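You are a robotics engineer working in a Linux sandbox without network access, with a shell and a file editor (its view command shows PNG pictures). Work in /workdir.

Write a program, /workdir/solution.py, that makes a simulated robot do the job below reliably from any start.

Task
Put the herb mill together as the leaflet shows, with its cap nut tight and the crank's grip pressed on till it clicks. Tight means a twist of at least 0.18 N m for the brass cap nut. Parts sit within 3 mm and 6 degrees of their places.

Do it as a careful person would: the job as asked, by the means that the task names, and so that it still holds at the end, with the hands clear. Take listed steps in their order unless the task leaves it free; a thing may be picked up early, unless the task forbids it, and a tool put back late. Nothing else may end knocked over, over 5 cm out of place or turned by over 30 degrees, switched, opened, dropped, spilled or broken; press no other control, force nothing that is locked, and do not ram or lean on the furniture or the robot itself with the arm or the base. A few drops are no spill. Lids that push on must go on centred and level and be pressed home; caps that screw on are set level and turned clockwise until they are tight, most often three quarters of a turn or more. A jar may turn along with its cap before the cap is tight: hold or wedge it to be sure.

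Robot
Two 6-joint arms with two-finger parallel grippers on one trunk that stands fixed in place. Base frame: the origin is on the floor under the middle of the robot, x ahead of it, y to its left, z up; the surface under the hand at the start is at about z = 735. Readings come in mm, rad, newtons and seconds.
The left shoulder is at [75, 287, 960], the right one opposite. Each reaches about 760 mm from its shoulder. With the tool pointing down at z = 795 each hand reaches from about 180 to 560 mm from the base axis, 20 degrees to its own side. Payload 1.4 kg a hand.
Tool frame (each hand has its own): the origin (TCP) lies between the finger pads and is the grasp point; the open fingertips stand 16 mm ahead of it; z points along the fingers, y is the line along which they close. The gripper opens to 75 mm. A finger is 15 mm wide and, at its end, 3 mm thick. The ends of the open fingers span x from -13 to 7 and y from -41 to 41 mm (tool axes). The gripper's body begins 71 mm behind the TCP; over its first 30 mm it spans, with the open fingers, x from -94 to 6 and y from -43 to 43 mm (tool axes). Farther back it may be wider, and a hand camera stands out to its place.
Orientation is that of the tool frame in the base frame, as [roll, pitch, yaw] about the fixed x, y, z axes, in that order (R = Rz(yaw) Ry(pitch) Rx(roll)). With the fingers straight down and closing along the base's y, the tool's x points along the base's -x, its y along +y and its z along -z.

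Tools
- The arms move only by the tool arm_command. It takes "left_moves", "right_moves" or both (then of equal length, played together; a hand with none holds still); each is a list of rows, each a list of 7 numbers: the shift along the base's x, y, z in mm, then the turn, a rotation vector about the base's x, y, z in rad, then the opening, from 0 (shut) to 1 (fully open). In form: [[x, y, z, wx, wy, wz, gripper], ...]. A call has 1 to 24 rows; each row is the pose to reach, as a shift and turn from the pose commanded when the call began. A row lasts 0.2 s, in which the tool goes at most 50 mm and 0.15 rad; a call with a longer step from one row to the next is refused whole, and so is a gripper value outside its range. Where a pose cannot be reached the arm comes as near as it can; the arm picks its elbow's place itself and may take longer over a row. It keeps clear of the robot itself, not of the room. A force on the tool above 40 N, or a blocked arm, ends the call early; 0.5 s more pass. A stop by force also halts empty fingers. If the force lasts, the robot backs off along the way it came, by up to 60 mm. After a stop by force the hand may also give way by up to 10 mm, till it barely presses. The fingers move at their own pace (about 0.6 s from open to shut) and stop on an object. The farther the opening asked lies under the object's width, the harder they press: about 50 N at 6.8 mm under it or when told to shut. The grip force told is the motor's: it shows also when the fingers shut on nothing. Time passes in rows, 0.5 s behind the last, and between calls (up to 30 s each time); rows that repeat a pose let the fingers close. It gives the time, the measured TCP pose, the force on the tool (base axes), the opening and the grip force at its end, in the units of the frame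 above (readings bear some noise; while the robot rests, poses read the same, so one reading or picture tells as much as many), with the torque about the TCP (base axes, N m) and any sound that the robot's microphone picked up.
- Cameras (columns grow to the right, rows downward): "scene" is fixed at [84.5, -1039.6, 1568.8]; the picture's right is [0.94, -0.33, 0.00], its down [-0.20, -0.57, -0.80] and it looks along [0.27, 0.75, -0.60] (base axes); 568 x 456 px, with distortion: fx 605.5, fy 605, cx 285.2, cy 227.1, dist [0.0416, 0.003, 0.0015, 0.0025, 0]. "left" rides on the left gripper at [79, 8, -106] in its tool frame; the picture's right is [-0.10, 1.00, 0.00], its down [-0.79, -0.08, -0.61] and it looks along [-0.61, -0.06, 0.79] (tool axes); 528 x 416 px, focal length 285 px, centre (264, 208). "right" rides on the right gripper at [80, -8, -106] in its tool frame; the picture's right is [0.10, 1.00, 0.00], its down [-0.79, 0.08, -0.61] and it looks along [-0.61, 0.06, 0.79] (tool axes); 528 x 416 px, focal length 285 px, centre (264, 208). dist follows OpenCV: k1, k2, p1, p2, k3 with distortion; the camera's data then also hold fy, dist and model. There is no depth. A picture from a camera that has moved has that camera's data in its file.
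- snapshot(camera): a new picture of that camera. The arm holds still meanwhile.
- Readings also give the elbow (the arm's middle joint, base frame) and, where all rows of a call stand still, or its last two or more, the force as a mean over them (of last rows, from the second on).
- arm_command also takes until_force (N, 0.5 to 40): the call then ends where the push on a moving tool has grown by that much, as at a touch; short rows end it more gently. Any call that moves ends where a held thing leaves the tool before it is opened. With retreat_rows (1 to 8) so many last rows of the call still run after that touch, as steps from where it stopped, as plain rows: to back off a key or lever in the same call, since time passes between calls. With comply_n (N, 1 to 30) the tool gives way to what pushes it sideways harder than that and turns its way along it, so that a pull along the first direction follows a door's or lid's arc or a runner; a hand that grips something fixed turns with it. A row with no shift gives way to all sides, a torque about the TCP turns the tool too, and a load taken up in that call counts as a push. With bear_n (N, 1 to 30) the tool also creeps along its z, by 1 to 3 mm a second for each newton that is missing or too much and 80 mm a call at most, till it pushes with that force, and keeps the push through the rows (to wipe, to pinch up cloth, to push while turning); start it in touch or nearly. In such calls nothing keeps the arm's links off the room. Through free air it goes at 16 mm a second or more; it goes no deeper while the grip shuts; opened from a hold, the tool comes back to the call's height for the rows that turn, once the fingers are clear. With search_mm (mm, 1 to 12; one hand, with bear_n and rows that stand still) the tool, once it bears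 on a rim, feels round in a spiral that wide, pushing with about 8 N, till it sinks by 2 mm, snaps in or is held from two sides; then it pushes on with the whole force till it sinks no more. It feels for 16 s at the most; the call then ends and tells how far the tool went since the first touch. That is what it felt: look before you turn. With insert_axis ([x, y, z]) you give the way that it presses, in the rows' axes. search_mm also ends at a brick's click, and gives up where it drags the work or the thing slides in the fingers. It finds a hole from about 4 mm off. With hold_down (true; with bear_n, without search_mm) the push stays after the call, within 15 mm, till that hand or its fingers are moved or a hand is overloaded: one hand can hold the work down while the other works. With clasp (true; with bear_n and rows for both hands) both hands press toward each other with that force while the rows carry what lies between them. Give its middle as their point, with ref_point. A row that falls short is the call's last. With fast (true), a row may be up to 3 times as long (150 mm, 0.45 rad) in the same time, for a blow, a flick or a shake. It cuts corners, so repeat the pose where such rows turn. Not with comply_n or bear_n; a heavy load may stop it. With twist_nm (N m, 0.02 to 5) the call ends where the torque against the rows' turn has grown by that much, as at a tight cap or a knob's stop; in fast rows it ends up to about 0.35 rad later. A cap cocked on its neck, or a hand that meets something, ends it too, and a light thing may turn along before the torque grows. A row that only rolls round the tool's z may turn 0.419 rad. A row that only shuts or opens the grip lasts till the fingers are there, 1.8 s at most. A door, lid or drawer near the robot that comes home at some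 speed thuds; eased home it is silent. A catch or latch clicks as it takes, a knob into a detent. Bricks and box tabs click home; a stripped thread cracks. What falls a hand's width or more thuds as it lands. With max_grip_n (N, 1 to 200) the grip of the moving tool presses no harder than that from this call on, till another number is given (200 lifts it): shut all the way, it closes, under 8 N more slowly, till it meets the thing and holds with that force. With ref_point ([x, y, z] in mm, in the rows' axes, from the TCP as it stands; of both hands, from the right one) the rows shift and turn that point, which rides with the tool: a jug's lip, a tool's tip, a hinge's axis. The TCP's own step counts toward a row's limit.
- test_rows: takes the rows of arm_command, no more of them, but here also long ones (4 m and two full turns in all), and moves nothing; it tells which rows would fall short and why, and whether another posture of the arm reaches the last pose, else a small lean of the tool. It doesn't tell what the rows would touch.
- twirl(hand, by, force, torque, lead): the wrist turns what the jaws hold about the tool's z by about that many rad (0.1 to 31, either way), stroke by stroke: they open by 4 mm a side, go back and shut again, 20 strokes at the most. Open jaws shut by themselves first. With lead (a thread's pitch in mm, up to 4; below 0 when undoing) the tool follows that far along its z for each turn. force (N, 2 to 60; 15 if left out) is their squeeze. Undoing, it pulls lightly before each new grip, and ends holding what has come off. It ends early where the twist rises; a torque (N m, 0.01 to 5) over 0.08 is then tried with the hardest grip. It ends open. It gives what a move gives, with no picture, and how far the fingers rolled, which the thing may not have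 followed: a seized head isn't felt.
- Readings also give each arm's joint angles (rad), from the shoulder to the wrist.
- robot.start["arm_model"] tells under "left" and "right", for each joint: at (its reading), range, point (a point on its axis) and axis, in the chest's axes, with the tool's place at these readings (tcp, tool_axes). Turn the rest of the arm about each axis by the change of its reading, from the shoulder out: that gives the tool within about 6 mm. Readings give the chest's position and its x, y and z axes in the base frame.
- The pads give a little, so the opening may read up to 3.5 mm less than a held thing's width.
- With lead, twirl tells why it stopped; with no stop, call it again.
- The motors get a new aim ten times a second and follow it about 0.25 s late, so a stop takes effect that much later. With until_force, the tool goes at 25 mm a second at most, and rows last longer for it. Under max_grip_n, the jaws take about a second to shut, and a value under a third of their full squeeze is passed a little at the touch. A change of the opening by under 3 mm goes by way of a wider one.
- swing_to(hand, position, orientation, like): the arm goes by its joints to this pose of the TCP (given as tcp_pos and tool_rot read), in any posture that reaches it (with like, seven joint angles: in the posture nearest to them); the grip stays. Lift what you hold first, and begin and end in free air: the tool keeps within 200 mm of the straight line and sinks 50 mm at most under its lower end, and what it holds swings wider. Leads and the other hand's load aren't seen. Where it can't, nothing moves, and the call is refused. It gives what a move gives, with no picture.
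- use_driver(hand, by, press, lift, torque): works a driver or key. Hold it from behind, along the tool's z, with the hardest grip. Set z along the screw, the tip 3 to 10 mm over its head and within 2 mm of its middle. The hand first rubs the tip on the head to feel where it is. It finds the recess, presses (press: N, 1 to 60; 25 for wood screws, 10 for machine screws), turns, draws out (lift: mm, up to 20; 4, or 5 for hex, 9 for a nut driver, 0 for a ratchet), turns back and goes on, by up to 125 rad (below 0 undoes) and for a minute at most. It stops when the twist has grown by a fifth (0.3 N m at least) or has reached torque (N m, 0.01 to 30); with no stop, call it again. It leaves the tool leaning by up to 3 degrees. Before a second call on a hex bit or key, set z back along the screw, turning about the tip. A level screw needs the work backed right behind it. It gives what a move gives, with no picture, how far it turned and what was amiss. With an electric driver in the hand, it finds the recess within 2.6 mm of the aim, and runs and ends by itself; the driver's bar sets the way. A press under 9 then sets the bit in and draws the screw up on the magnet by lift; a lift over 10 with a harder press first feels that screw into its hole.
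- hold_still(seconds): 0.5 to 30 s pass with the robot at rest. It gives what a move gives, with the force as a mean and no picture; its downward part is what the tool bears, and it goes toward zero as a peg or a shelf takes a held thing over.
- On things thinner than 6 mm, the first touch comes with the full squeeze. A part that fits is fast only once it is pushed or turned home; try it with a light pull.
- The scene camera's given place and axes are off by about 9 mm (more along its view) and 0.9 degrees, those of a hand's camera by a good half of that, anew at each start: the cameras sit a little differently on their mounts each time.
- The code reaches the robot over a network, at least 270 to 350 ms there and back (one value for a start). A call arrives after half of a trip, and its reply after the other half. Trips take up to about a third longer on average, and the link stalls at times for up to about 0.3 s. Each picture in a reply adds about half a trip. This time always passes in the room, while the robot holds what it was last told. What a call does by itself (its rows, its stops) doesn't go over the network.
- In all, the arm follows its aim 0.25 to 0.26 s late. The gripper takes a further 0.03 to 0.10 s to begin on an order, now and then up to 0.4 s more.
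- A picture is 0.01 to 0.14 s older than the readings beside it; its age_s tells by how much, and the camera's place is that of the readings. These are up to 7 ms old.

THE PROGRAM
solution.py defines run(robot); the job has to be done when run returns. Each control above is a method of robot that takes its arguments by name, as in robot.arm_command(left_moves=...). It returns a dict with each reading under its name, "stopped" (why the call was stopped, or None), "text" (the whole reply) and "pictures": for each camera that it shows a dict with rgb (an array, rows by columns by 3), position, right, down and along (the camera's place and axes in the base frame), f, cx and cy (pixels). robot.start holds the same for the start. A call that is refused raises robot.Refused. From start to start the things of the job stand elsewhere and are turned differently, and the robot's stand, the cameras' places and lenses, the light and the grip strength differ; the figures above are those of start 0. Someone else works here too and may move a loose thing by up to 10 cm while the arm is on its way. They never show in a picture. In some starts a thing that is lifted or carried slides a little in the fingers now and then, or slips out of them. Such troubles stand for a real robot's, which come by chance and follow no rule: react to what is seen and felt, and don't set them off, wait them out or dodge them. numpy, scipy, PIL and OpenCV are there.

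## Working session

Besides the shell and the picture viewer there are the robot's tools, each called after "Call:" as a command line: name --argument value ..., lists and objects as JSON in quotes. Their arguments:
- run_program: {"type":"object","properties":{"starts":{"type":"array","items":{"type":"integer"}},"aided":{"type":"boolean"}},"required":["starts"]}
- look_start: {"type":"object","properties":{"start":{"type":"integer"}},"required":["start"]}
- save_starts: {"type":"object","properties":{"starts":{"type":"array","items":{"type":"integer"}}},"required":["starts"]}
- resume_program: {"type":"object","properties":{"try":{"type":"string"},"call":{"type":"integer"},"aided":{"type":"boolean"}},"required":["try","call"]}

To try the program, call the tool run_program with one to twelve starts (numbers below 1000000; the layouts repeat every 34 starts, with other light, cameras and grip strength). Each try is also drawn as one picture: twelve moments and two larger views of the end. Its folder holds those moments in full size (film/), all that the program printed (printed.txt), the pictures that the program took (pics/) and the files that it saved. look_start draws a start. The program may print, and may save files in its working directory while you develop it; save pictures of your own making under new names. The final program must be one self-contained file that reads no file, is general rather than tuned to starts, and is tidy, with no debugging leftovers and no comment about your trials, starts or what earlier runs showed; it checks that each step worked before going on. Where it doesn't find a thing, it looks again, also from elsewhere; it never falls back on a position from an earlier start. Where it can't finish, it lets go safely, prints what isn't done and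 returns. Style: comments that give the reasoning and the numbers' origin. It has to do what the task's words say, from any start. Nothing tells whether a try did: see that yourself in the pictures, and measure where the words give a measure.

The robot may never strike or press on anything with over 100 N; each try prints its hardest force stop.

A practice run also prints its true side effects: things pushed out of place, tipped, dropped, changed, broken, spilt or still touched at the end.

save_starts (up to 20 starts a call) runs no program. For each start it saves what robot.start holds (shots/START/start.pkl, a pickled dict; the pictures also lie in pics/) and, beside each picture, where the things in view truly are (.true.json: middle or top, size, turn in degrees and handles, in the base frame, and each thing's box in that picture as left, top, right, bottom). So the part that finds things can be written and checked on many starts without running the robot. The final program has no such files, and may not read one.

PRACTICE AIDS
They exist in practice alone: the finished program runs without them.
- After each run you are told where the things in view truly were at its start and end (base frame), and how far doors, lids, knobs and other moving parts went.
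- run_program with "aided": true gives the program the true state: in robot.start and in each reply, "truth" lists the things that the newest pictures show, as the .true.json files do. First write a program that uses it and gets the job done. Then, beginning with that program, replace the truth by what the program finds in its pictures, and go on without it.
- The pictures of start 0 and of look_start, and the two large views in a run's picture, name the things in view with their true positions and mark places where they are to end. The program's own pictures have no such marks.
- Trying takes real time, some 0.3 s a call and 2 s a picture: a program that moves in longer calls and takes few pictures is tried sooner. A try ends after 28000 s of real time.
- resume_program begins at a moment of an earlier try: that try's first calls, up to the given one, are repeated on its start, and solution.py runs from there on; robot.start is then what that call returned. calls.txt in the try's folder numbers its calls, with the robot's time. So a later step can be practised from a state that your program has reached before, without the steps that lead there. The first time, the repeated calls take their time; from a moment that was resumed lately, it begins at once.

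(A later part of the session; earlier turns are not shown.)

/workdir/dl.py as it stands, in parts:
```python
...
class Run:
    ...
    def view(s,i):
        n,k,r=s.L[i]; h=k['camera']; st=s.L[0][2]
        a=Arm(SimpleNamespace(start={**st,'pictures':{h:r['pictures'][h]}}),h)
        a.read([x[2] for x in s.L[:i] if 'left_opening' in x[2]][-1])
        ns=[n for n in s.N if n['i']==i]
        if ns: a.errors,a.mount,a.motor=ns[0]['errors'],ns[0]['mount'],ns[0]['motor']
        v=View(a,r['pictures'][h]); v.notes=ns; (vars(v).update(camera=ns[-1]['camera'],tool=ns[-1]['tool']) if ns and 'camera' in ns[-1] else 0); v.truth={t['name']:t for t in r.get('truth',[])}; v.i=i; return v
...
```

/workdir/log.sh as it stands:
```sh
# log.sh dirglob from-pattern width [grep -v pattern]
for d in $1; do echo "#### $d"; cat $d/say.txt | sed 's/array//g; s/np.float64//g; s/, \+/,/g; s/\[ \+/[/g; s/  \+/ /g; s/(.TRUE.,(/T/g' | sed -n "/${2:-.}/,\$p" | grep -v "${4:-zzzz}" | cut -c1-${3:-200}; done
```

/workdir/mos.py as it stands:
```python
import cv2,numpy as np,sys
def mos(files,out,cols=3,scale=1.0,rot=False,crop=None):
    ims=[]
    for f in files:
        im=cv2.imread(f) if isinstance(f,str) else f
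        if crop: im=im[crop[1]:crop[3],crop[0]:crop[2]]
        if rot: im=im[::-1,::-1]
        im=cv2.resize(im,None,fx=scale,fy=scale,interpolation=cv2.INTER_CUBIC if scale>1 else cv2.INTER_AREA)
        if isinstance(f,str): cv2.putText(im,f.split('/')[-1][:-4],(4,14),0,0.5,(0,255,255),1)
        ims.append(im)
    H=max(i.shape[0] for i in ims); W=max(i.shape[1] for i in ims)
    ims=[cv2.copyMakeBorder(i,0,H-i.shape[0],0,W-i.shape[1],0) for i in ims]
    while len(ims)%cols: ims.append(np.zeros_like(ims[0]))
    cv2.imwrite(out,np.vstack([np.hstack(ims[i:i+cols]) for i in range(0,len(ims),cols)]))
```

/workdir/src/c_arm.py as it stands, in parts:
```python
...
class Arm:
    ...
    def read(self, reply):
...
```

```bash
cd /workdir; for d in runs/040*; do echo "#### $d"; grep -E "TROUBLE|Error|!!|SLID|REFUSED" $d/say.txt | cut -c1-130 | head -14; done
```

```text
#### runs/040_start11
[276] SLID [-1.4 -2.3 -0.5  0.2  0.8  2.1] 0.4081397 0.69500166 ('TRUE', array([181.5,  30.3, -54. ]), 21.0, 1)
[533]   !! arm_command stopped in row 8 (left hand): the held thing left the tool; the commanded pose is now the measured one ['st
[533] TROUBLE the crank slipped out of the fingers
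[693] REFUSED arm_command row 2 steps farther than a row can; nothing moved
[693] Error GAVE UP _command(**{self.hand + "_moves": rows}, **options))
#### runs/040_start12
[121] TROUBLE the brass screen does not sit well in the fingers
[139] TROUBLE the brass screen does not sit well in the fingers
[158] TROUBLE the brass screen does not sit well in the fingers
[225] TROUBLE the ring burr does not sit well in the fingers
[244] TROUBLE the ring burr does not sit well in the fingers
[263] TROUBLE the ring burr does not sit well in the fingers
[319] TROUBLE the cone burr does not sit well in the fingers
[339] TROUBLE the cone burr does not sit well in the fingers
[360] TROUBLE the cone burr does not sit well in the fingers
[436] SLID [ 2.1  1.3  0.8  1.4  0.3 -1.6] 0.5415015 0.8590014 ('TRUE', array([273.8, 342.8, -61. ]), 39.0, 2)
[983]   !! arm_command stopped in row 4 (left hand): the torque grew by the amount asked; the commanded pose is now the measured o
[992]   !! arm_command stopped in row 3 (left hand): the torque grew by the amount asked; the commanded pose is now the measured o
[1073]   !! arm_command None ['heard: snap']
#### runs/040_start13
[98]   !! arm_command stopped in row 10 (right hand): the arm was blocked; the commanded pose is now the measured one ['stopped in
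[101]   !! arm_command stopped in row 16 (right hand): the arm was blocked; the commanded pose is now the measured one ['stopped i
[101] TROUBLE the arm was stopped on its way
[103]   !! arm_command stopped in row 7 (right hand): the arm was blocked; the commanded pose is now the measured one ['stopped in
#### runs/040_start15
[71] SLID [-1.1 -2.9  0.2  1.1  0.4  3.3] 0.40293202 0.84985137 ('TRUE', array([-106., -163.,  -61.]), 73.0, 2)
[134] TROUBLE the brass screen is not where it was
[138] TROUBLE no hand can take the brass screen from where it lies to where it belongs
[142] TROUBLE no hand can take the brass screen from where it lies to where it belongs
[146] TROUBLE no hand can take the brass screen from where it lies to where it belongs
[150] TROUBLE no hand can take the brass screen from where it lies to where it belongs
[154] Error GAVE UP (part, 0)], how.hover - self.floor_of(part), seats)
[292] TROUBLE the catch box is not all the way in
[299] TROUBLE there is no free way for the arm
#### runs/040_start16
[270] SLID [ 2.2 -2.   0.7 -2.   0.5  3.2] 0.52370566 0.78456146 ('TRUE', array([-115.4,  165.1,  -57. ]), -70.0, 2)
[401] TROUBLE the crank does not sit well in the fingers
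[439] TROUBLE the crank does not sit well in the fingers
[483] TROUBLE the crank does not sit well in the fingers
[823]   !! arm_command stopped in row 3 (left hand): the torque grew by the amount asked; the commanded pose is now the measured o
[832]   !! arm_command stopped in row 4 (left hand): the torque grew by the amount asked; the commanded pose is now the measured o
[885] TROUBLE the crank grip does not sit well in the fingers
[904] TROUBLE the crank grip does not sit well in the fingers
[922] TROUBLE the crank grip does not sit well in the fingers
[943] TROUBLE the crank grip does not sit well in the fingers
[963] TROUBLE the crank grip does not sit well in the fingers
[967] Error GAVE UP  1802, in put_grip
#### runs/040_start17
[104] SLID [ 3.8  2.7 -0.3 -0.5 -1.2  2.1] 0.419766 0.66978925 ('TRUE', array([263.3, -20.3, -54. ]), -56.0, 2)
[301] SLID [ 2.  -2.1 -0.1 -0.8  0.8  1.9] 0.41197133 0.7270642 ('TRUE', array([135.1, 241.1, -60. ]), -23.0, 2)
[756]   !! arm_command stopped in row 7 (left hand): the torque grew by the amount asked; the commanded pose is now the measured o
[765]   !! arm_command stopped in row 3 (left hand): the torque grew by the amount asked; the commanded pose is now the measured o
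[774]   !! arm_command stopped in row 3 (left hand): the torque grew by the amount asked; the commanded pose is now the measured o
[857]   !! arm_command None ['heard: snap']
[948]   !! arm_command stopped in row 8 (left hand): the held thing left the tool; the commanded pose is now the measured one ['st
[948] TROUBLE the catch box slipped out of the fingers
[967] SLID [-4.8 -4.1  2.3 -2.2  2.4  0.6] 0.41970572 0.6519394 ('TRUE', array([   0.7, -118.1,   18.2]), 3.0, 6)
[1027] TROUBLE the catch box does not sit in its place
[1068] TROUBLE the catch box is not where it was
[1108]   !! arm_command stopped in row 1 (left hand): the held thing left the tool; the commanded pose is now the measured one ['s
[1108] TROUBLE the catch box slipped out of the fingers
[1124] TROUBLE the catch box is not where it was
#### runs/040_start19
[99] SLID [ 0.8  1.4  0.1  1.  -0.5  2.1] 0.68441343 0.854465 ('TRUE', array([0., 0., 0.]), 0.0, 1)
[238] SLID [ 0.5 -2.3  0.5 -1.   0.8  2.6] 0.43422112 0.82995933 ('TRUE', array([ -82.5, -229.8,  -50. ]), -132.0, 1)
[540] TROUBLE the hopper lid does not go down to its seat
[885] REFUSED arm_command row 2 steps farther than a row can; nothing moved
[885] Error GAVE UP _command(**{self.hand + "_moves": rows}, **options))
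[885] TROUBLE there is no free way for the arm
#### runs/040_start20
[58] TROUBLE the ring burr is not where it was
[104] SLID [-0.2 -0.8 -0.7  5.7 -4.5  0.5] 0.45347175 0.6694654 ('TRUE', array([-269.9,  -54.9,  -50.3]), 126.0, 1)
[148]   !! arm_command stopped in row 10 (right hand): the arm was blocked; the commanded pose is now the measured one ['stopped i
[151]   !! arm_command stopped in row 18 (right hand): the arm was blocked; the commanded pose is now the measured one ['stopped i
[151] TROUBLE the arm was stopped on its way
[153]   !! arm_command stopped in row 8 (right hand): the arm was blocked; the commanded pose is now the measured one ['stopped in
#### runs/040_start21
[96] SLID [ 2.3  2.3 -0.3 -0.7 -0.1  2.4] 0.4635071 0.7088502 ('TRUE', array([ 44.5, 191.6, -57. ]), -15.0, 1)
[270] SLID [-1.6 -1.3  1.1  0.2  1.3  2.7] 0.39146343 0.7776122 ('TRUE', array([259.1,   0.7, -57. ]), 34.0, 2)
[430] SLID [ 3.  -2.1  8.1 -7.8  6.3  5.2] 0.36948332 0.8826489 ('TRUE', array([ 453. ,  148.2, -135.5]), 111.0, 15)
[523] TROUBLE the brass cap nut does not sit in its place
[737]   !! arm_command stopped in row 9 (left hand): the torque grew by the amount asked; the commanded pose is now the measured o
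[746]   !! arm_command stopped in row 6 (left hand): the torque grew by the amount asked; the commanded pose is now the measured o
[755]   !! arm_command stopped in row 3 (left hand): the torque grew by the amount asked; the commanded pose is now the measured o
[909]   !! arm_command None ['heard: snap']
[1035] TROUBLE the catch box is not all the way in
[1047] TROUBLE the catch box is not all the way in
[1059] TROUBLE the catch box is not all the way in
[1071] TROUBLE the catch box is not all the way in
[1083] TROUBLE the catch box is not all the way in
#### runs/040_start22
[154] TROUBLE the ring burr is not where it was
[251] SLID [-0.6 -2.7  0.1 -0.4  1.3  3.5] 0.55686384 0.78378385 ('TRUE', array([-141.9,  -11.7,  -64. ]), 127.0, 2)
[533] REFUSED arm_command row 2 steps farther than a row can; nothing moved
[533] Error GAVE UP _command(**{self.hand + "_moves": rows}, **options))
[534]   !! arm_command stopped in row 13 (right hand): the held thing left the tool; the commanded pose is now the measured one ['
[534] TROUBLE the arm was stopped on its way
[535]   !! arm_command None ['heard: thud']
[563]   !! arm_command None ['left hand out of reach, approached as far as the arm can: row 8 (row 8: joint 4 at its end (1 is at 
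[563] TROUBLE the arm was stopped on its way
[659] TROUBLE the catch box does not sit in its place
[690]   !! arm_command stopped in row 16 (right hand): the force on the tool passed its limit at 40 N (the readings are from after
[756]   !! arm_command stopped in row 12 (left hand): the arm was blocked; the commanded pose is now the measured one ['stopped in
[759]   !! arm_command stopped in row 20 (left hand): the arm was blocked; the commanded pose is now the measured one ['stopped in
[765] TROUBLE the catch box does not sit in its place
#### runs/040_start5
[336] TROUBLE the hopper lid is not where it was
[503] TROUBLE the fingers missed the crank
[878]   !! arm_command stopped in row 3 (left hand): the torque grew by the amount asked; the commanded pose is now the measured o
[887]   !! arm_command stopped in row 3 (left hand): the torque grew by the amount asked; the commanded pose is now the measured o
[970] SLID [ 1.6 -3.4 -1.3 -5.2 -0.5 -2.5] 0.71824497 0.9726027 ('TRUE', array([75.7,  3.6, 24.6]), 71.0, 7)
[998] TROUBLE the grip does not click
[1012] TROUBLE no hand can take the crank grip from where it lies to where it belongs
[1023] TROUBLE no hand can take the crank grip from where it lies to where it belongs
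[1034] TROUBLE no hand can take the crank grip from where it lies to where it belongs
[1045] TROUBLE no hand can take the crank grip from where it lies to where it belongs
[1056] Error GAVE UP of(part, 0)], how.hover - self.floor_of(part), seats)
#### runs/040_start7
[105] SLID [-3.2  4.   0.2  0.9 -0.1  2.6] 0.4420432 0.85330075 ('TRUE', array([ -16.2, -212.8,  -62. ]), 65.0, 1)
[510] TROUBLE the hopper lid does not go down to its seat
[829]   !! arm_command stopped in row 9 (left hand): the held thing left the tool; the commanded pose is now the measured one ['st
[829] TROUBLE the crank slipped out of the fingers
[852] Error GAVE UP 11, in put_crank
    raise RuntimeError('lying')
RuntimeError: lying
[871] SLID [-2.4 -0.4  0.3  0.   0.9 -0.3] 0.64228743 0.81756747 ('TRUE', array([373.4,   7.1,  12.2]), -47.0, 1)
[959] TROUBLE the catch box is not all the way in
[971] TROUBLE the catch box is not all the way in
```

```bash
cd /workdir; grep -E "^##|TROUBLE|unseen" /tmp/fall.txt | cut -c1-110 | uniq -f1 | grep -B0 -E "TROUBLE|unseen|##" | awk '/^##/{printf "%s/%s ", $2,$7; next}{print "\n" $0}' | head -60
```

```text
0/574 
[240] TROUBLE no hand can take the crank from where it lies to where it belongs
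1/1120 2/1145 3/1477 4/698 
[341] TROUBLE there is no free way for the arm
5/1172 6/1107 7/1206 8/1139 9/1073 10/1123 
[293] TROUBLE there is no free way for the arm
11/1215 12/1128 13/1117 14/1053 
[637] TROUBLE no hand can take the catch box from where it lies to where it belongs
15/1156 16/1080 17/1111 18/1130 19/1078 20/1184 21/1228 22/1097 23/1076 24/293 
[193] TROUBLE there is no free way for the arm
25/1149 26/1364 27/214 
[56] TROUBLE there is no free way for the arm
28/1209 29/1141 30/1116 31/205 
[62] TROUBLE no hand can take the brass screen from where it lies to where it belongs
32/1376 33/1200 
```

```bash
cd /workdir; ls -la --time-style=full-iso runs/040_start12 | head -20; tail -3 runs/040_start12/calls.txt; cat runs/040_start12/printed.txt | head; sh log.sh 'runs/040_start12' . 150 'aim\|stroke' | head -120
```

```text
total 105784
drwxr-xr-x  4 agent agent     4096 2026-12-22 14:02:39.642174416 +0000 .
drwxr-xr-x 83 agent agent     4096 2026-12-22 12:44:01.202386316 +0000 ..
-rw-r--r--  1 agent agent    26749 1970-01-01 00:00:00.000000000 +0000 calls.txt
drwxr-xr-x  2 agent agent     4096 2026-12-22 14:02:39.534174421 +0000 film
-rw-r--r--  1 agent agent  1271342 1970-01-01 00:00:00.000000000 +0000 film.png
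-rw-r--r--  1 agent agent 22409316 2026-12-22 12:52:16.034364094 +0000 log00000.pkl
-rw-r--r--  1 agent agent 20054433 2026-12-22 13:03:16.638334427 +0000 log00200.pkl
-rw-r--r--  1 agent agent 21345896 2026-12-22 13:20:40.226287560 +0000 log00400.pkl
-rw-r--r--  1 agent agent 15665619 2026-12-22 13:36:34.802244692 +0000 log00600.pkl
-rw-r--r--  1 agent agent 13008502 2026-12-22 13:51:17.434205054 +0000 log00800.pkl
-rw-r--r--  1 agent agent 13110127 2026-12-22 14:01:28.574177608 +0000 log01000.pkl
-rw-r--r--  1 agent agent  1217486 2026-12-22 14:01:28.598177607 +0000 notes.pkl
drwxr-xr-x  2 agent agent    32768 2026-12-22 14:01:19.267001641 +0000 pics
-rw-r--r--  1 agent agent        0 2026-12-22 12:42:37.882390058 +0000 printed.txt
-rw-r--r--  1 agent agent    24679 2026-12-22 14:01:28.601809030 +0000 say.txt
-rw-r--r--  1 agent agent   111384 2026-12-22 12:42:37.529965896 +0000 solution.py
1132 2608.4 s snapshot
1133 2615.6 s arm_command
1134 2619.4 s arm_command
#### runs/040_start12
[56] cal 8 [5.9 11.1 18.9 2.1 2.5 1.3 2.6 3. ]
[56] station [400. 160. 744.] ['red hopper']
[56] == red hopper right lean 50 final True 7.04 [462.4 -271.8 744. ]
[58] found off by [1.4 -0.9 -1.7 -0. 0.2 -0. ]
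[63] crept right [0. 0. 13. 0. 0. 0.]
[64] crept right [0. 0. 12.2 0. -2.9 0. ]
[65] crept right [0. 0. -10.9 0. 0. 0. ]
[70] picked [0. 0.7 -0.3 -0.1 0.1 0.1] 3.00 0.7262203 [-1.2 0.8 0. ]
[78] == mill body left lean 0 final True 1.96 [400. 160. 744.]
[80] crept left [0. 0. 0. 0. 6.8 0. ]
[81] found off by [2.8 -8.2 2.7 0.6 1.7 0.1]
[86] crept left [0. -2.9 13.6 0. 0. 2.4]
[88] crept left [0. 0. 8.2 0. 0. 0. ]
[89] crept left [0. 0. -9.7 8.4 0. 0. ]
[91] crept left [0. 0. -9.4 4.7 0. 0. ]
[95] picked [-0.3 -0.4 1. 0.1 -0.5 -0. ] 7.80 0.9185374 [0. 1. 0.]
[105] mill [397.2 160. 746.4] -132.87 {'name': 'mill body','centre': [398.0,167.0,786.0],'size': [140.0,140.0,84.0],'yaw': -133.0,'tilt': 0,'foot_top_
[105] == brass screen left lean 10 final True 1.00 [399. 159.7 804.2]
[107] found off by [3.2 -18.8 -3. -0.4 0.3 0. ]
[107] == brass screen left lean 10 final True 1.00 [399. 159.7 804.2]
[110] found off by [3.6 -20.1 -1.7 -2. 1.9 0. ]
[110] == brass screen left lean 10 final True 1.00 [399. 159.7 804.2]
[112] crept left [0. 0. -6.1 0. 0. 0. ]
[113] found off by [3. -18.2 -2.6 0.6 1.1 -0. ]
[113] == brass screen left lean 10 final True 1.60 [399. 159.7 804.2]
[116] found off by [4. -19.7 -2. -1.5 1.3 -0. ]
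[116] == brass screen left lean 10 final True 1.79 [399. 159.7 804.2]
[119] found off by [3.3 -18.2 -2.3 0.7 1. -0. ]
[119] == brass screen left lean 10 final True 2.42 [399. 159.7 804.2]
[121] found off by [3.7 -19. -2.6 -0. 0.3 -0. ]
[121] TROUBLE the brass screen does not sit well in the fingers
[125] LOST {'name': 'brass screen','centre': [296.0,401.0,751.0],'size': [55.0,55.0,14.0],'yaw': 46.0,'tilt': 0,'foot_top_z': [744.0,758.0]}
[125] == brass screen left lean 10 final True 3.10 [399. 159.7 804.2]
[127] found off by [3.8 -20.5 -1.5 -2. 1.8 0. ]
[127] == brass screen left lean 10 final True 3.11 [399. 159.7 804.2]
[130] found off by [2.9 -18. -2. 0.2 1.1 0. ]
[130] == brass screen left lean 10 final True 3.36 [399. 159.7 804.2]
[133] found off by [3.8 -19. -1.4 -1.3 1.7 -0. ]
[133] == brass screen left lean 10 final True 3.37 [399. 159.7 804.2]
[135] found off by [3.4 -18.9 -2.6 0.1 0.9 -0. ]
[135] == brass screen left lean 10 final True 4.15 [399. 159.7 804.2]
[137] found off by [4. -19.7 -2.6 -0.5 0.1 0. ]
[137] == brass screen left lean 10 final True 4.79 [399. 159.7 804.2]
[139] found off by [3.7 -20.5 -1.6 -2.1 1.9 0. ]
[139] TROUBLE the brass screen does not sit well in the fingers
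[143] LOST {'name': 'brass screen','centre': [296.0,401.0,751.0],'size': [55.0,55.0,14.0],'yaw': 46.0,'tilt': 0,'foot_top_z': [744.0,758.0]}
[143] == brass screen left lean 10 final True 4.80 [399. 159.7 804.2]
[146] found off by [3. -18.4 -2.5 0.7 1.6 -0. ]
[146] == brass screen left lean 0 final True 4.83 [399. 159.7 804.2]
[149] found off by [4.5 -18.3 0.8 -0.3 0.8 0. ]
[149] == brass screen left lean 10 final True 5.26 [399. 159.7 804.2]
[151] found off by [3.3 -18.4 -2.8 0.2 0.7 -0. ]
[151] == brass screen left lean 10 final True 5.63 [399. 159.7 804.2]
[153] found off by [4.2 -19.1 -1.3 -1.9 1.7 -0. ]
[153] == brass screen left lean 0 final True 6.32 [399. 159.7 804.2]
[156] found off by [5. -21.9 -2.5 0.3 1.1 -0. ]
[156] == brass screen left lean 10 final True 6.43 [399. 159.7 804.2]
[158] found off by [4. -18.2 -2.9 -0.3 0.7 0. ]
[158] TROUBLE the brass screen does not sit well in the fingers
[162] LOST {'name': 'brass screen','centre': [296.0,401.0,751.0],'size': [55.0,55.0,14.0],'yaw': 46.0,'tilt': 0,'foot_top_z': [744.0,758.0]}
[162] == brass screen left lean 10 final True 6.49 [399. 159.7 804.2]
[164] found off by [3.4 -20.3 -1.5 -1.8 1.7 0. ]
[164] == brass screen left lean 40 final True 6.85 [399. 159.7 804.2]
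[167] found off by [4. -5. -0.6 -0.5 0.1 0. ]
[176] crept left [0. 0. 0. 6.3 0. 0. ]
[180] picked [0.5 -0.6 -0.4 0.4 -0.2 0.1] 17.00 0.70023984 [-0.2 0.4 0. ]
[204] pressed [0.4 0.5 0.7 0. 1.1 0. ] [2.2 1.8 6.6] {'body': 85,'reen': 60} T[0.7,0.7,1. ]),-17.0,2)
[209] sits? brass screen 0.85 0.18 [-0.5 -0. 0.2 -0.2 -0.9 -0. ] T[0.7,0.7,0. ]),-17.0,0)
[209] == ring burr left lean 0 final True 0.00 [396.1 154.2 806.9]
[213] found off by [8.6 -18.4 1.6 -0.9 1.6 0.4]
[213] == ring burr left lean 0 final True 0.00 [396.1 154.2 806.9]
[215] found off by [6.9 -19.5 -0.5 0.6 2.1 -0.1]
[215] == ring burr left lean 0 final True 0.00 [396.1 154.2 806.9]
[218] found off by [6.6 -18.5 -0. -1.8 1.9 0.1]
[218] == ring burr left lean 0 final True 0.23 [396.1 154.2 806.9]
[221] found off by [8.7 -19.1 0.6 -0.2 0.9 -1.3]
[221] == ring burr left lean 0 final True 0.79 [396.1 154.2 806.9]
[222] crept left [0. 8.1 0. 2.4 0. 0. ]
[223] found off by [8.3 -19. 0.6 -0.9 0.9 0.2]
[223] == ring burr left lean 0 final True 1.21 [396.1 154.2 806.9]
[225] found off by [9.7 -18.6 1.5 -0.7 1. 0.4]
[225] TROUBLE the ring burr does not sit well in the fingers
[229] LOST {'name': 'ring burr','centre': [450.0,432.0,759.0],'size': [69.0,56.0,30.0],'yaw': 9.0,'tilt': 0,'foot_top_z': [744.0,774.0]}
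[229] == ring burr left lean 0 final True 1.36 [396.1 154.2 806.9]
[231] found off by [6.2 -20.1 -0.8 0.9 1.9 0.1]
[231] == ring burr left lean 0 final True 2.03 [396.1 154.2 806.9]
[234] found off by [9.2 -18. 1.6 -0.7 1.4 0.2]
[234] == ring burr left lean 0 final True 2.10 [396.1 154.2 806.9]
[236] found off by [5.7 -18.3 -0.1 -1.3 2.3 -0.2]
[236] == ring burr left lean 0 final True 2.18 [396.1 154.2 806.9]
[239] found off by [8. -19. 0.5 0.2 1.8 -1. ]
[239] == ring burr left lean 0 final True 3.06 [396.1 154.2 806.9]
[241] found off by [6.5 -20.3 -0.8 0.6 2. 0.3]
[241] == ring burr left lean 0 final True 3.09 [396.1 154.2 806.9]
[244] found off by [8.2 -18.5 0.7 -1.1 1.1 0.3]
[244] TROUBLE the ring burr does not sit well in the fingers
[248] LOST {'name': 'ring burr','centre': [450.0,432.0,759.0],'size': [69.0,56.0,30.0],'yaw': 9.0,'tilt': 0,'foot_top_z': [744.0,774.0]}
[248] == ring burr left lean 0 final True 3.10 [396.1 154.2 806.9]
[250] found off by [9.6 -18.6 1.8 -0.6 1.3 0.8]
[250] == ring burr left lean 0 final True 3.79 [396.1 154.2 806.9]
[253] found off by [5.9 -18.4 -0.1 -1.4 2.3 -0.3]
[253] == ring burr left lean 0 final True 4.07 [396.1 154.2 806.9]
[256] found off by [8.2 -19.2 0.5 0.2 1.8 -0.7]
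[256] == ring burr left lean 0 final True 4.33 [396.1 154.2 806.9]
[258] found off by [9.3 -18.6 1.7 -0.9 1. 0.1]
[258] == ring burr left lean 0 final True 4.75 [396.1 154.2 806.9]
[261] found off by [6.4 -20.1 -0.6 0.5 2.1 0.2]
[261] == ring burr left lean 0 final True 4.99 [396.1 154.2 806.9]
[263] found off by [9.3 -18.6 1.5 -0.6 1.3 0.3]
[263] TROUBLE the ring burr does not sit well in the fingers
[267] LOST {'name': 'ring burr','centre': [450.0,432.0,759.0],'size': [69.0,56.0,30.0],'yaw': 9.0,'tilt': 0,'foot_top_z': [744.0,774.0]}
[267] == ring burr left lean 40 final True 5.05 [396.1 154.2 806.9]
[269] found off by [6. -20.4 3.1 0.4 1.1 -5.4]
[269] == ring burr left lean 40 final True 5.20 [396.1 154.2 806.9]
[272] found off by [5.8 -11.1 -0.2 0.7 1.1 -0.8]
[282] picked [-0. 0.5 0.5 0.2 -0.1 -1.4] 54.30 0.63825923 [-0.4 0.5 -0.1]
[299] pressed [0.4 1. -0.2 1.6 -0.9 -0. ] [-2.5 -0.3 7.2] {'body': 86,'burr': 93} T[-0.7,0.7,-0.2]),0.0,1)
[304] sits? ring burr 0.94 -0.18 [-0.4 0.3 -0.2 0. -0.1 -0. ] T[-0.7,0.7,-0.2]),0.0,0)
[304] == cone burr left lean 0 final True 0.67 [396.3 154.1 810.6]
```

```bash
cd /workdir; L(){ sh log.sh "runs/040_start$1" "^\[$2\]" ${4:-170} 'crept\|found off' | head -${3:-30}; }; sh log.sh runs/040_start12 'pressed.*grip\|== crank grip' 170 'crept\|found off' ; sh log.sh runs/040_start21 '== brass cap' 190 'crept\|found off\|stroke' | head -60
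```

```text
#### runs/040_start12
[1027] == crank grip right lean 30 final True 4.45 [367.2 106.9 912. ]
[1053] picked [0.2 0.3 -0.4 0.1 1.1 0.1] 26.40 0.9029851 [-0.1 0. 0. ]
[1062] aim [-0.2 0.6 26.3 1.3 -0.4] 1.02 {'body': 94,'rank': 89,'grip': 79} T[74.8,13.7,21.6]),144.0,6)
[1067] aim [3.2 -2.7 23.3 1. -4. ] 4.49 {'body': 95,'rank': 91,'grip': 80} T[73.4,13.7,21.6]),144.0,6)
[1070] aim [0.9 1. 27.8 2.2 -0.1] 0.53 {'body': 93,'rank': 91,'grip': 85} T[72.5,8.8,25.6]),141.0,5)
[1073] !! arm_command None ['heard: snap']
[1075] pressed [1.4 2.3 0.4 -0.1 -2. -0. ] [1.2 2.9 5. ] {'body': 94,'rank': 94,'grip': 79} T[71.7,8.1,-0.4]),139.0,3)
[1084] sits? crank grip 0.93 -0.58 [-0.1 0.6 -0.6 0.7 -1.2 -0. ] T[71. ,6. ,0.6]),138.0,2)
[1084] == catch box left lean 40 final True 6.17 [328.2 245.6 755.1]
[1099] picked [0.9 0.3 -0. 0.1 -0.3 -0.3] 54.50 0.78092 [-0.1 0.6 -0. ]
[1108] aim [-9.8 -32.6 1.4 1.4 2.7] 9.10 {'body': 88,' box': 80} T[-8.8,-109.4,1.2]),2.0,3)
[1111] aim [-3.4 -26.2 8.7 0.7 0.6] 0.26 {'body': 83,' box': 75} T[-2.9,-103.9,8.2]),2.0,1)
[1114] box at [0.1 -28.7 3.4 -0.1 -0.5 0. ] {'body': 85,' box': 85} T[-0.9,-106.1,2.2]),2.0,1)
[1117] box at [-0.3 -23.2 1.1 0.1 -1.9 0. ] {'body': 87,' box': 67} T[0.7,-100.5,0.2]),5.0,0)
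[1123] sits? catch box 0.53 1.09 [-1.9 -1.1 -1.3 -0.5 0.5 0. ] T[3.2,-102.6,-4.8]),7.0,7)
[1123] push 0.00 150 0 -20
[1126] pushed [-8.8 11.1 16.2] [4.8 -81.8 26.5]
[1132] sits? catch box 0.62 0.44 [-1.3 -0.4 -0.2 -2.2 1.6 0. ] T[15.3,-89.7,-1.8]),24.0,4)
[1132] mill [429.0,140.0,786.0]
#### runs/040_start21
[482] == brass cap nut right lean -30 final True 4.09 [399.7 99.2 921.9]
[494] picked [-0.4 0.7 -0.5 -1. 0.2 0.1] 25.80 0.83495146 [0. 0.1 0.1]
[500] aim [0.7 1.2 14. 0.1 -1.2] 1.62 {'body': 88,'rank': 86} T[-0.9,-0.5,23.2]),-162.0,1)
[505] aim [0.8 0.2 14.5 -0.5 -1.3] 0.34 {'body': 89,'rank': 85} T[-1.4,0.4,23.2]),-162.0,1)
[508] pressed [4.1 -1.4 3.1 -2.4 -1.8 0. ] [1.1 5.3 3.6] {'body': 88,'pper': 49,'rank': 84} T[-5.9,2.4,12.2]),-162.0,2)
[512] aim [-2.9 -0.9 11.8 0.2 -0.3] 3.52 {'body': 89,'rank': 81} T[0.3,3.6,20.2]),-162.0,1)
[516] aim [0.8 0.3 12.6 0.6 -1.3] 0.45 {'body': 90,'rank': 86} T[-2.3,2.1,21.2]),-162.0,1)
[519] pressed [0.1 0.5 -3.7 0.5 -0.5 -0. ] [2.6 5.9 2.2] {'body': 90,'rank': 85} T[-1.8,1.3,6.2]),-162.0,1)
[523] sits? brass cap nut 0.80 10.43 [-1.1 -0.7 10.4 -2.2 5. 0. ] T[-0.5,0.9,6.2]),-162.0,0)
[523] TROUBLE the brass cap nut does not sit in its place
[531] sits? brass cap nut 0.89 -0.10 [-1.1 0.1 -0.1 0.7 3. -0. ] T[-0.5,0.9,6.2]),-162.0,0)
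[538] holder off by [-0.2 6.5 3. 0.4 0.1 -0.3] 90
[737] !! arm_command stopped in row 9 (left hand): the torque grew by the amount asked; the commanded pose is now the measured one ['stopped in row 9 (left hand): the torque grew by the amou
[746] !! arm_command stopped in row 6 (left hand): the torque grew by the amount asked; the commanded pose is now the measured one ['stopped in row 6 (left hand): the torque grew by the amou
[755] !! arm_command stopped in row 3 (left hand): the torque grew by the amount asked; the commanded pose is now the measured one ['stopped in row 3 (left hand): the torque grew by the amou
[788] tight? [0.36,0.73,0.74] 0 {'body': 92,'rank': 88} [-0.8 -0.1 1.4 -0.5 0.7 -0. ] T[2.6,1.5,0.2]),72.0,2) T[35.4,0.2,0.5]),-2.0,2)
[790] sits? brass cap nut 0.79 0.18 [-0.5 0.8 0.2 -0.9 -0.3 0. ] T[2.6,1.5,0.2]),72.0,2)
[790] == crank grip right lean -20 final True 2.87 [365.8 41.4 912.9]
[804] picked [-0.6 0.4 -0.7 0.6 0.1 -0.2] 25.80 0.95950544 [0.2 -0.3 0.2]
[812] aim [-0. -0.1 22.4 0.9 0.9] 0.86 {'body': 97,'rank': 95} T[74.1,4.5,18.6]),178.0,10)
[818] aim [1.2 0.9 20.1 1.1 1.1] 1.16 {'body': 97,'rank': 96} T[73.2,4. ,16.6]),178.0,10)
[823] aim [0.7 0.5 22.2 0.8 0.9] 0.31 {'body': 96,'rank': 96} T[74.1,4.5,18.6]),177.0,10)
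[828] pressed [2. 0.9 4.1 -1.7 -0.9 -0. ] [0.2 -0.3 5. ] {'body': 96,'rank': 93} T[74.1,4.5,-1.4]),178.0,8)
[832] aim [1.3 -2.2 23.7 2.5 -1.5] 3.07 {'body': 96,'rank': 98} T[75.3,8.6,19.6]),-179.0,10)
[839] aim [0.5 1.6 23.4 1.3 -1.1] 0.92 {'body': 96,'rank': 95} T[75.4,6.3,19.6]),-179.0,10)
[843] aim [0.9 1.1 24.7 -0.7 -0.8] 0.16 {'body': 98,'rank': 96} T[75.8,7.7,20.6]),-179.0,10)
[846] pressed [1.4 -0.9 19.6 0.5 0. -0. ] [0.6 0.5 6. ] {'body': 95,'rank': 97} T[77.4,10.9,14.6]),179.0,9)
[850] aim [-1.3 3.8 22. -1.8 -1.2] 3.04 {'body': 97,'rank': 92} T[79. ,6. ,17.6]),-178.0,9)
[856] aim [1.5 3.9 22.4 -5.7 -2.1] 1.56 {'body': 98,'rank': 94} T[75.8,7.7,19.6]),-178.0,9)
[860] aim [1.7 2.9 23.1 -6.1 -1.9] 0.75 {'body': 98,'rank': 97} T[76.2,9.1,19.6]),-178.0,8)
[865] aim [1.3 2.6 22.9 -6. -1.7] 0.26 {'body': 98,'rank': 96} T[77. ,9.5,18.6]),-178.0,8)
[868] pressed [1.9 -2.6 19.2 6.4 -0.2 0. ] [-1.7 -3.6 0.8] {'body': 84,'rank': 95} T[76.8,14. ,13.6]),-179.0,13)
[872] aim [-2.1 4.7 21.7 -5.8 -2.9] 5.35 {'body': 98,'rank': 94} T[79.3,9.6,19.6]),-177.0,7)
[874] aim [-0.1 -2.6 24.2 5.4 0.2] 2.66 {'body': 91,'rank': 97} T[75.9,15.8,20.6]),-176.0,12)
[880] aim [-1.6 -0.3 20.9 6. 0.4] 0.59 {'body': 91,'rank': 95} T[77.3,13.1,17.6]),-175.0,13)
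[883] pressed [1.1 0.8 19.7 -4.8 -1.3 -0. ] [1.7 1.9 3.6] {'body': 98,'rank': 97} T[76. ,13.5,16.6]),-177.0,6)
[887] aim [3. -1.7 25.5 3. -1.4] 2.42 {'body': 93,'rank': 96} T[73.2,16.5,21.6]),-175.0,11)
[891] aim [1.9 1.2 24.4 3. -1.1] 0.91 {'body': 95,'rank': 97} T[74.6,13.9,20.6]),-175.0,11)
[899] aim [2.7 -0.1 26.3 2.6 -1.3] 0.85 {'body': 92,'rank': 97} T[73.6,15.7,22.6]),-175.0,11)
[902] aim [2.2 0.5 26.2 2.7 -1.2] 0.19 {'body': 93,'rank': 95} T[74.1,14.8,22.6]),-175.0,11)
[907] pressed [3.2 1.2 2.2 -2.8 -0.7 -0. ] [-1.3 -1.8 2.4] {'body': 95,'rank': 95} T[73.7,13.4,-1.4]),-175.0,7)
[908] press 12 [0.9 3.1 4.4] T[73.5,17.9,-1.4]),-174.0,9)
[909] !! arm_command None ['heard: snap']
[909] press 18 [-1. -1. 4.] T[73.8,21.5,-2.4]),-174.0,7)
[916] sits? crank grip 0.99 0.28 [1.7 0.8 0.3 -4.8 -1.4 0. ] T[71.3,7.5,-0.4]),-175.0,2)
[916] == catch box right lean 0 final False 15.97 [313.8 -101.3 744. ]
[933] picked [1.8 0.9 1.3 1.4 0.5 -0.1] 54.00 0.6551407 [-0.2 0.2 -0.1]
[940] == catch box left lean 40 final True 6.64 [308.4 160.4 758.1]
[953] picked [0.4 -0.2 -0.8 0.5 -0.5 0.7] 54.30 0.7255233 [-0. -0.2 -0. ]
[962] aim [3. -29.4 3.4 0.7 0.1] 3.41 {'body': 88,'rank': 98,' box': 75} T[1.4,-105.6,2.2]),-1.0,1)
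[973] aim [-1.3 -27.4 6.2 1.1 1.3] 2.35 {'body': 85,'rank': 98,' box': 75} T[-1. ,-103.4,5.2]),-1.0,2)
[984] aim [0.3 -26.8 6.8 2. 1.1] 3.38 {'body': 82,'rank': 76,' box': 81} T[-1. ,-103.4,6.2]),-1.0,2)
[995] aim [-0. -26.4 6.8 2.8 0.1] 4.09 {'body': 81,'rank': 99,' box': 82} T[-1. ,-103.4,7.2]),-1.0,3)
[1006] aim [-0.4 -25.6 6.3 3.9 0.3] 4.21 {'body': 86,'rank': 79,' box': 77} T[-0.1,-103. ,7.2]),-1.0,4)
[1018] box at [-0.5 -24.5 -0.9 4.6 0.6 -0. ] {'body': 84,'rank': 78,' box': 80} T[-1.5,-102.6,0.2]),0.0,5)
[1021] box at [2.1 -7.4 1.8 1.9 -0.3 -0. ] {'body': 85,'rank': 80,' box': 83} T[0.5,-85.5,1.2]),0.0,2)
[1027] sits? catch box 0.72 -7.78 [0.6 7.7 0.3 0.3 0.4 -0. ] T[1. ,-65.8,-0.8]),1.0,0)
[1027] push 0.00 30 50 -10
[1029] pushed [-6.7 7.5 5.2] [-10.7 -11.5 22.4]
```

View /workdir/runs/040_start21/film.png

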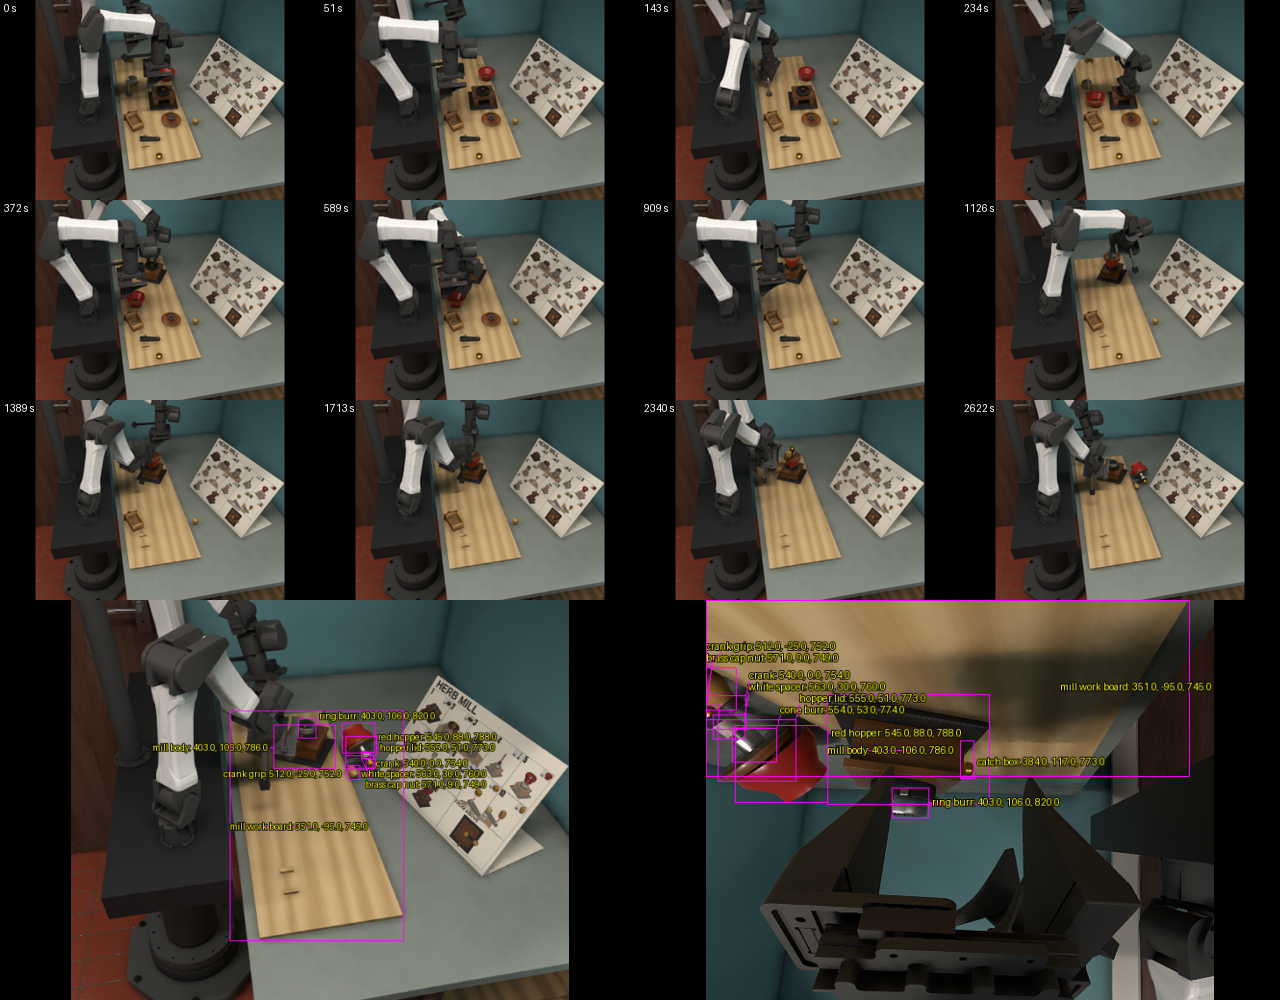

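```bash
cd /workdir; sh log.sh runs/040_start21 '^\[1029' 170 'crept\|found off' | head -24; cat > tr.py <<'EOF'
import sys
exec(open('dl.py').read())
R=Run(sys.argv[1]); a,b=int(sys.argv[2]),int(sys.argv[3]); names=sys.argv[4:]
for i in range(a,b+1):
    n,k,r=R.L[i]
    if n=='snapshot': print(i,'snap',k['camera'],[(t['name'][-5:],t['centre'],t['yaw'],t['tilt']) for t in r.get('truth',[]) if any(w in t['name'] for w in names)])
    elif 'refused' in r: print(i,r)
    else:
        h='left' if 'left_moves' in k or k.get('hand')=='left' else 'right'
        print(i,n[:5],h,len(k.get(h+'_moves',[])),np.round(r[h+'_tcp_pos']),np.degrees(r[h+'_tool_rot']).round(),r[h+'_opening'],r[h+'_force'],r.get('heard',''))
EOF
python3 tr.py runs/040_start21 1027 1047 nut box
```

```text
#### runs/040_start21
[1029] pushed [-6.7 7.5 5.2] [-10.7 -11.5 22.4]
[1035] sits? catch box 0.80 1.64 [-1. -1.6 0.1 -1.4 0.5 0. ] T[-0.9,-21.1,-0.8]),0.0,0)
[1035] mill [402.0,106.0,786.0]
[1035] TROUBLE the catch box is not all the way in
[1039] push 0.00 30 0 20
[1041] pushed [-6.8 1.3 2.7] [5.6 -24.1 17.9]
[1047] sits? catch box 0.85 1.57 [-0.9 -1.6 0.2 -1.5 0. 0. ] T[-0.5,-21.1,-0.8]),0.0,0)
[1047] mill [402.0,106.0,786.0]
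[1047] TROUBLE the catch box is not all the way in
[1051] push 0.00 30 0 20
[1053] pushed [-5.8 1.5 2.6] [0.1 -27.2 18.2]
[1059] sits? catch box 0.82 1.60 [-0.6 -1.6 0. -1.9 -0.5 -0. ] T[-0. ,-22. ,-0.8]),0.0,0)
[1059] mill [403.0,106.0,786.0]
[1059] TROUBLE the catch box is not all the way in
[1063] push 0.00 30 0 20
[1065] pushed [-4. 0.6 1.9] [1.5 -26.4 18.2]
[1071] sits? catch box 0.81 1.56 [-0.8 -1.6 0.1 -1.8 -0.4 0. ] T[-0. ,-22. ,-0.8]),0.0,0)
[1071] mill [403.0,106.0,786.0]
[1071] TROUBLE the catch box is not all the way in
[1075] push 0.00 30 0 20
[1077] pushed [-5.3 2. 2.1] [1.3 -27.1 18.3]
[1083] sits? catch box 0.79 1.51 [-1.1 -1.5 0.1 -1.2 0.5 0. ] T[-0. ,-22. ,-0.8]),0.0,0)
[1083] mill [403.0,106.0,786.0]
1027 snap right [('h box', [344.0, 137.0, 773.0], -118.0, 0), ('p nut', [408.0, 93.0, 926.0], -42.0, 8)]
1028 arm_c left 18 [309. 194. 781.] [-176.   51.   93.] 0.1 [0.4, 0.2, 2.4] 
1029 arm_c left 19 [360. 159. 782.] [-167.   50.  101.] 0.1 [-6.7, 7.5, 5.2] 
1030 arm_c left 9 [347. 166. 782.] [-172.   51.   96.] 0.1 [1.6, -0.1, -1.9] 
1031 arm_c right 16 [ 203. -306.  997.] [-180.    1.  180.] 75.0 [0.0, -0.3, -1.8] 
1032 arm_c left 16 [294. 170. 854.] [-180.   17.  148.] 74.5 [1.9, -1.0, -0.1] 
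1033 arm_c right 16 [298. -14. 821.] [-179.   47. -110.] 75.0 [-0.4, -0.8, 2.0] 
1034 snap left [('h box', [384.0, 117.0, 773.0], -119.0, 0), ('p nut', [571.0, 9.0, 749.0], 150.0, 118)]
1035 snap right [('h box', [384.0, 117.0, 773.0], -119.0, 0), ('p nut', [571.0, 9.0, 749.0], 150.0, 118)]
1036 arm_c left 2 [293. 170. 854.] [-180.   17.  148.] 74.5 [3.2, -0.8, 0.3] 
1037 arm_c left 8 [308. 162. 883.] [180.  21. 148.] 74.5 [1.0, 0.3, -1.4] 
1038 arm_c right 2 [297. -14. 820.] [-179.   47. -110.] 75.0 [-0.1, -0.3, 1.7] 
1039 arm_c right 8 [298. -15. 845.] [-179.   47. -110.] 75.0 [0.0, 1.1, -3.0] 
1040 arm_c left 13 [323. 151. 782.] [160.  -0.  88.] 0.3 [-1.4, 1.1, 2.2] 
1041 arm_c left 10 [336. 144. 781.] [164.  -2.  88.] 0.3 [-6.8, 1.3, 2.7] 
1042 arm_c left 8 [323. 153. 784.] [161.  -1.  88.] 0.3 [2.0, -1.4, -1.9] 
1043 arm_c right 16 [ 203. -305.  999.] [-180.    1.  180.] 75.0 [-0.2, 1.8, -1.3] 
1044 arm_c left 15 [284. 180. 852.] [180.  14. 148.] 74.5 [1.9, -1.6, -0.8] 
1045 arm_c right 16 [298. -14. 817.] [-180.   47. -110.] 75.0 [0.5, -1.1, 2.1] 
1046 snap left [('h box', [384.0, 117.0, 773.0], -120.0, 0), ('p nut', [571.0, 9.0, 749.0], 150.0, 118)]
1047 snap right [('h box', [384.0, 117.0, 773.0], -120.0, 0), ('p nut', [571.0, 9.0, 749.0], 150.0, 118)]
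```

```bash
cd /workdir; cat sh.py; cat dv.py | head -30; python3 - <<'EOF'
exec(open('dl.py').read())
R=Run('runs/040_start21')
I=[i for i in range(955,1028) if R.L[i][0]=='snapshot' and R.L[i][1]['camera']=='right']
print(I)
print([(i,[(t['centre'],t['tilt']) for t in R.L[i][2].get('truth',[]) if 'nut' in t['name']]) for i in I])
ims=[np.ascontiguousarray(R.view(i).rgb[::-1,::-1,::-1]) for i in (I[0],I[3],I[-2],I[-1])]
ims=[(255*(x/255.)**0.6).astype(np.uint8) for x in ims]
cv2.imwrite('v/a.png',np.vstack([np.hstack(ims[:2]),np.hstack(ims[2:])]))
EOF
```

```text
from dl import *
import sys
ims=[]; cols=3
for arg in sys.argv[1:]:
    if arg.startswith('runs/'): R=Run(arg); continue
    if arg.startswith('cols='): cols=int(arg[5:]); continue
    p=(arg.split(':')+['','',''])[:4]; ims.append(R.draw(int(p[0]),p[1] or None,float(p[2]) if p[2] else None,plain=bool(p[3])))
mos(ims,'v/a.png',cols)
import pickle,numpy as np,cv2,glob
from mos import mos
np.set_printoptions(precision=2,suppress=True,linewidth=200)
def load(d):
    L=sum((pickle.load(open(f,'rb')) for f in sorted(glob.glob(sorted(glob.glob(d))[-1]+'/log*.pkl'))),[])
    for n,k,r in L:
        for h,p in r.get('pictures',{}).items():
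            if p.get('png') is not None: r['pictures'][h]=Lazy(p)
    return L
class Lazy(dict):
    def __getitem__(s,k): return cv2.imdecode(s.get('png'),1) if k=='rgb' else dict.__getitem__(s,k)
def snaps(L):
    out=[]
    for i,(n,k,r) in enumerate(L):
        if 'left_opening' in r: last=r
        if n=='snapshot':
            p=r['pictures'][k['camera']]; out.append(dict(tag=k.get('tag',''),cam=k['camera'],pic=p,r=last,i=i))
    return out
def proj(p,X):
    X=np.asarray(X,float)-p['position']; z=X@p['along']
    return np.stack([p['cx']+p['f']*(X@p['right'])/z,p['cy']+p['f']*(X@p['down'])/z],-1)
def crop(s,c,half,out,gamma=0.7):
    im=s['pic']['rgb'][:,:,::-1]
    k=out/(2*half)
    M=np.array([[-k,0,out/2+k*c[0]],[0,-k,out/2+k*c[1]]])
    im=cv2.warpAffine(np.ascontiguousarray(im),M,(out,out),flags=cv2.INTER_CUBIC)
    im=(255*(im/255.)**gamma).astype(np.uint8)
    cv2.putText(im,f"{s['i']} {s['tag']}",(4,14),0,0.5,(0,255,255),1)
    return im
[959, 962, 973, 984, 995, 1006, 1018, 1021, 1027]
[(959, [([399.0, 103.0, 925.0], 2)]), (962, [([399.0, 103.0, 925.0], 2)]), (973, [([399.0, 103.0, 925.0], 2)]), (984, [([399.0, 103.0, 925.0], 3)]), (995, [([399.0, 103.0, 925.0], 3)]), (1006, [([400.0, 102.0, 925.0], 3)]), (1018, [([400.0, 102.0, 925.0], 3)]), (1021, [([401.0, 102.0, 925.0], 3)]), (1027, [([408.0, 93.0, 926.0], 8)])]
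```

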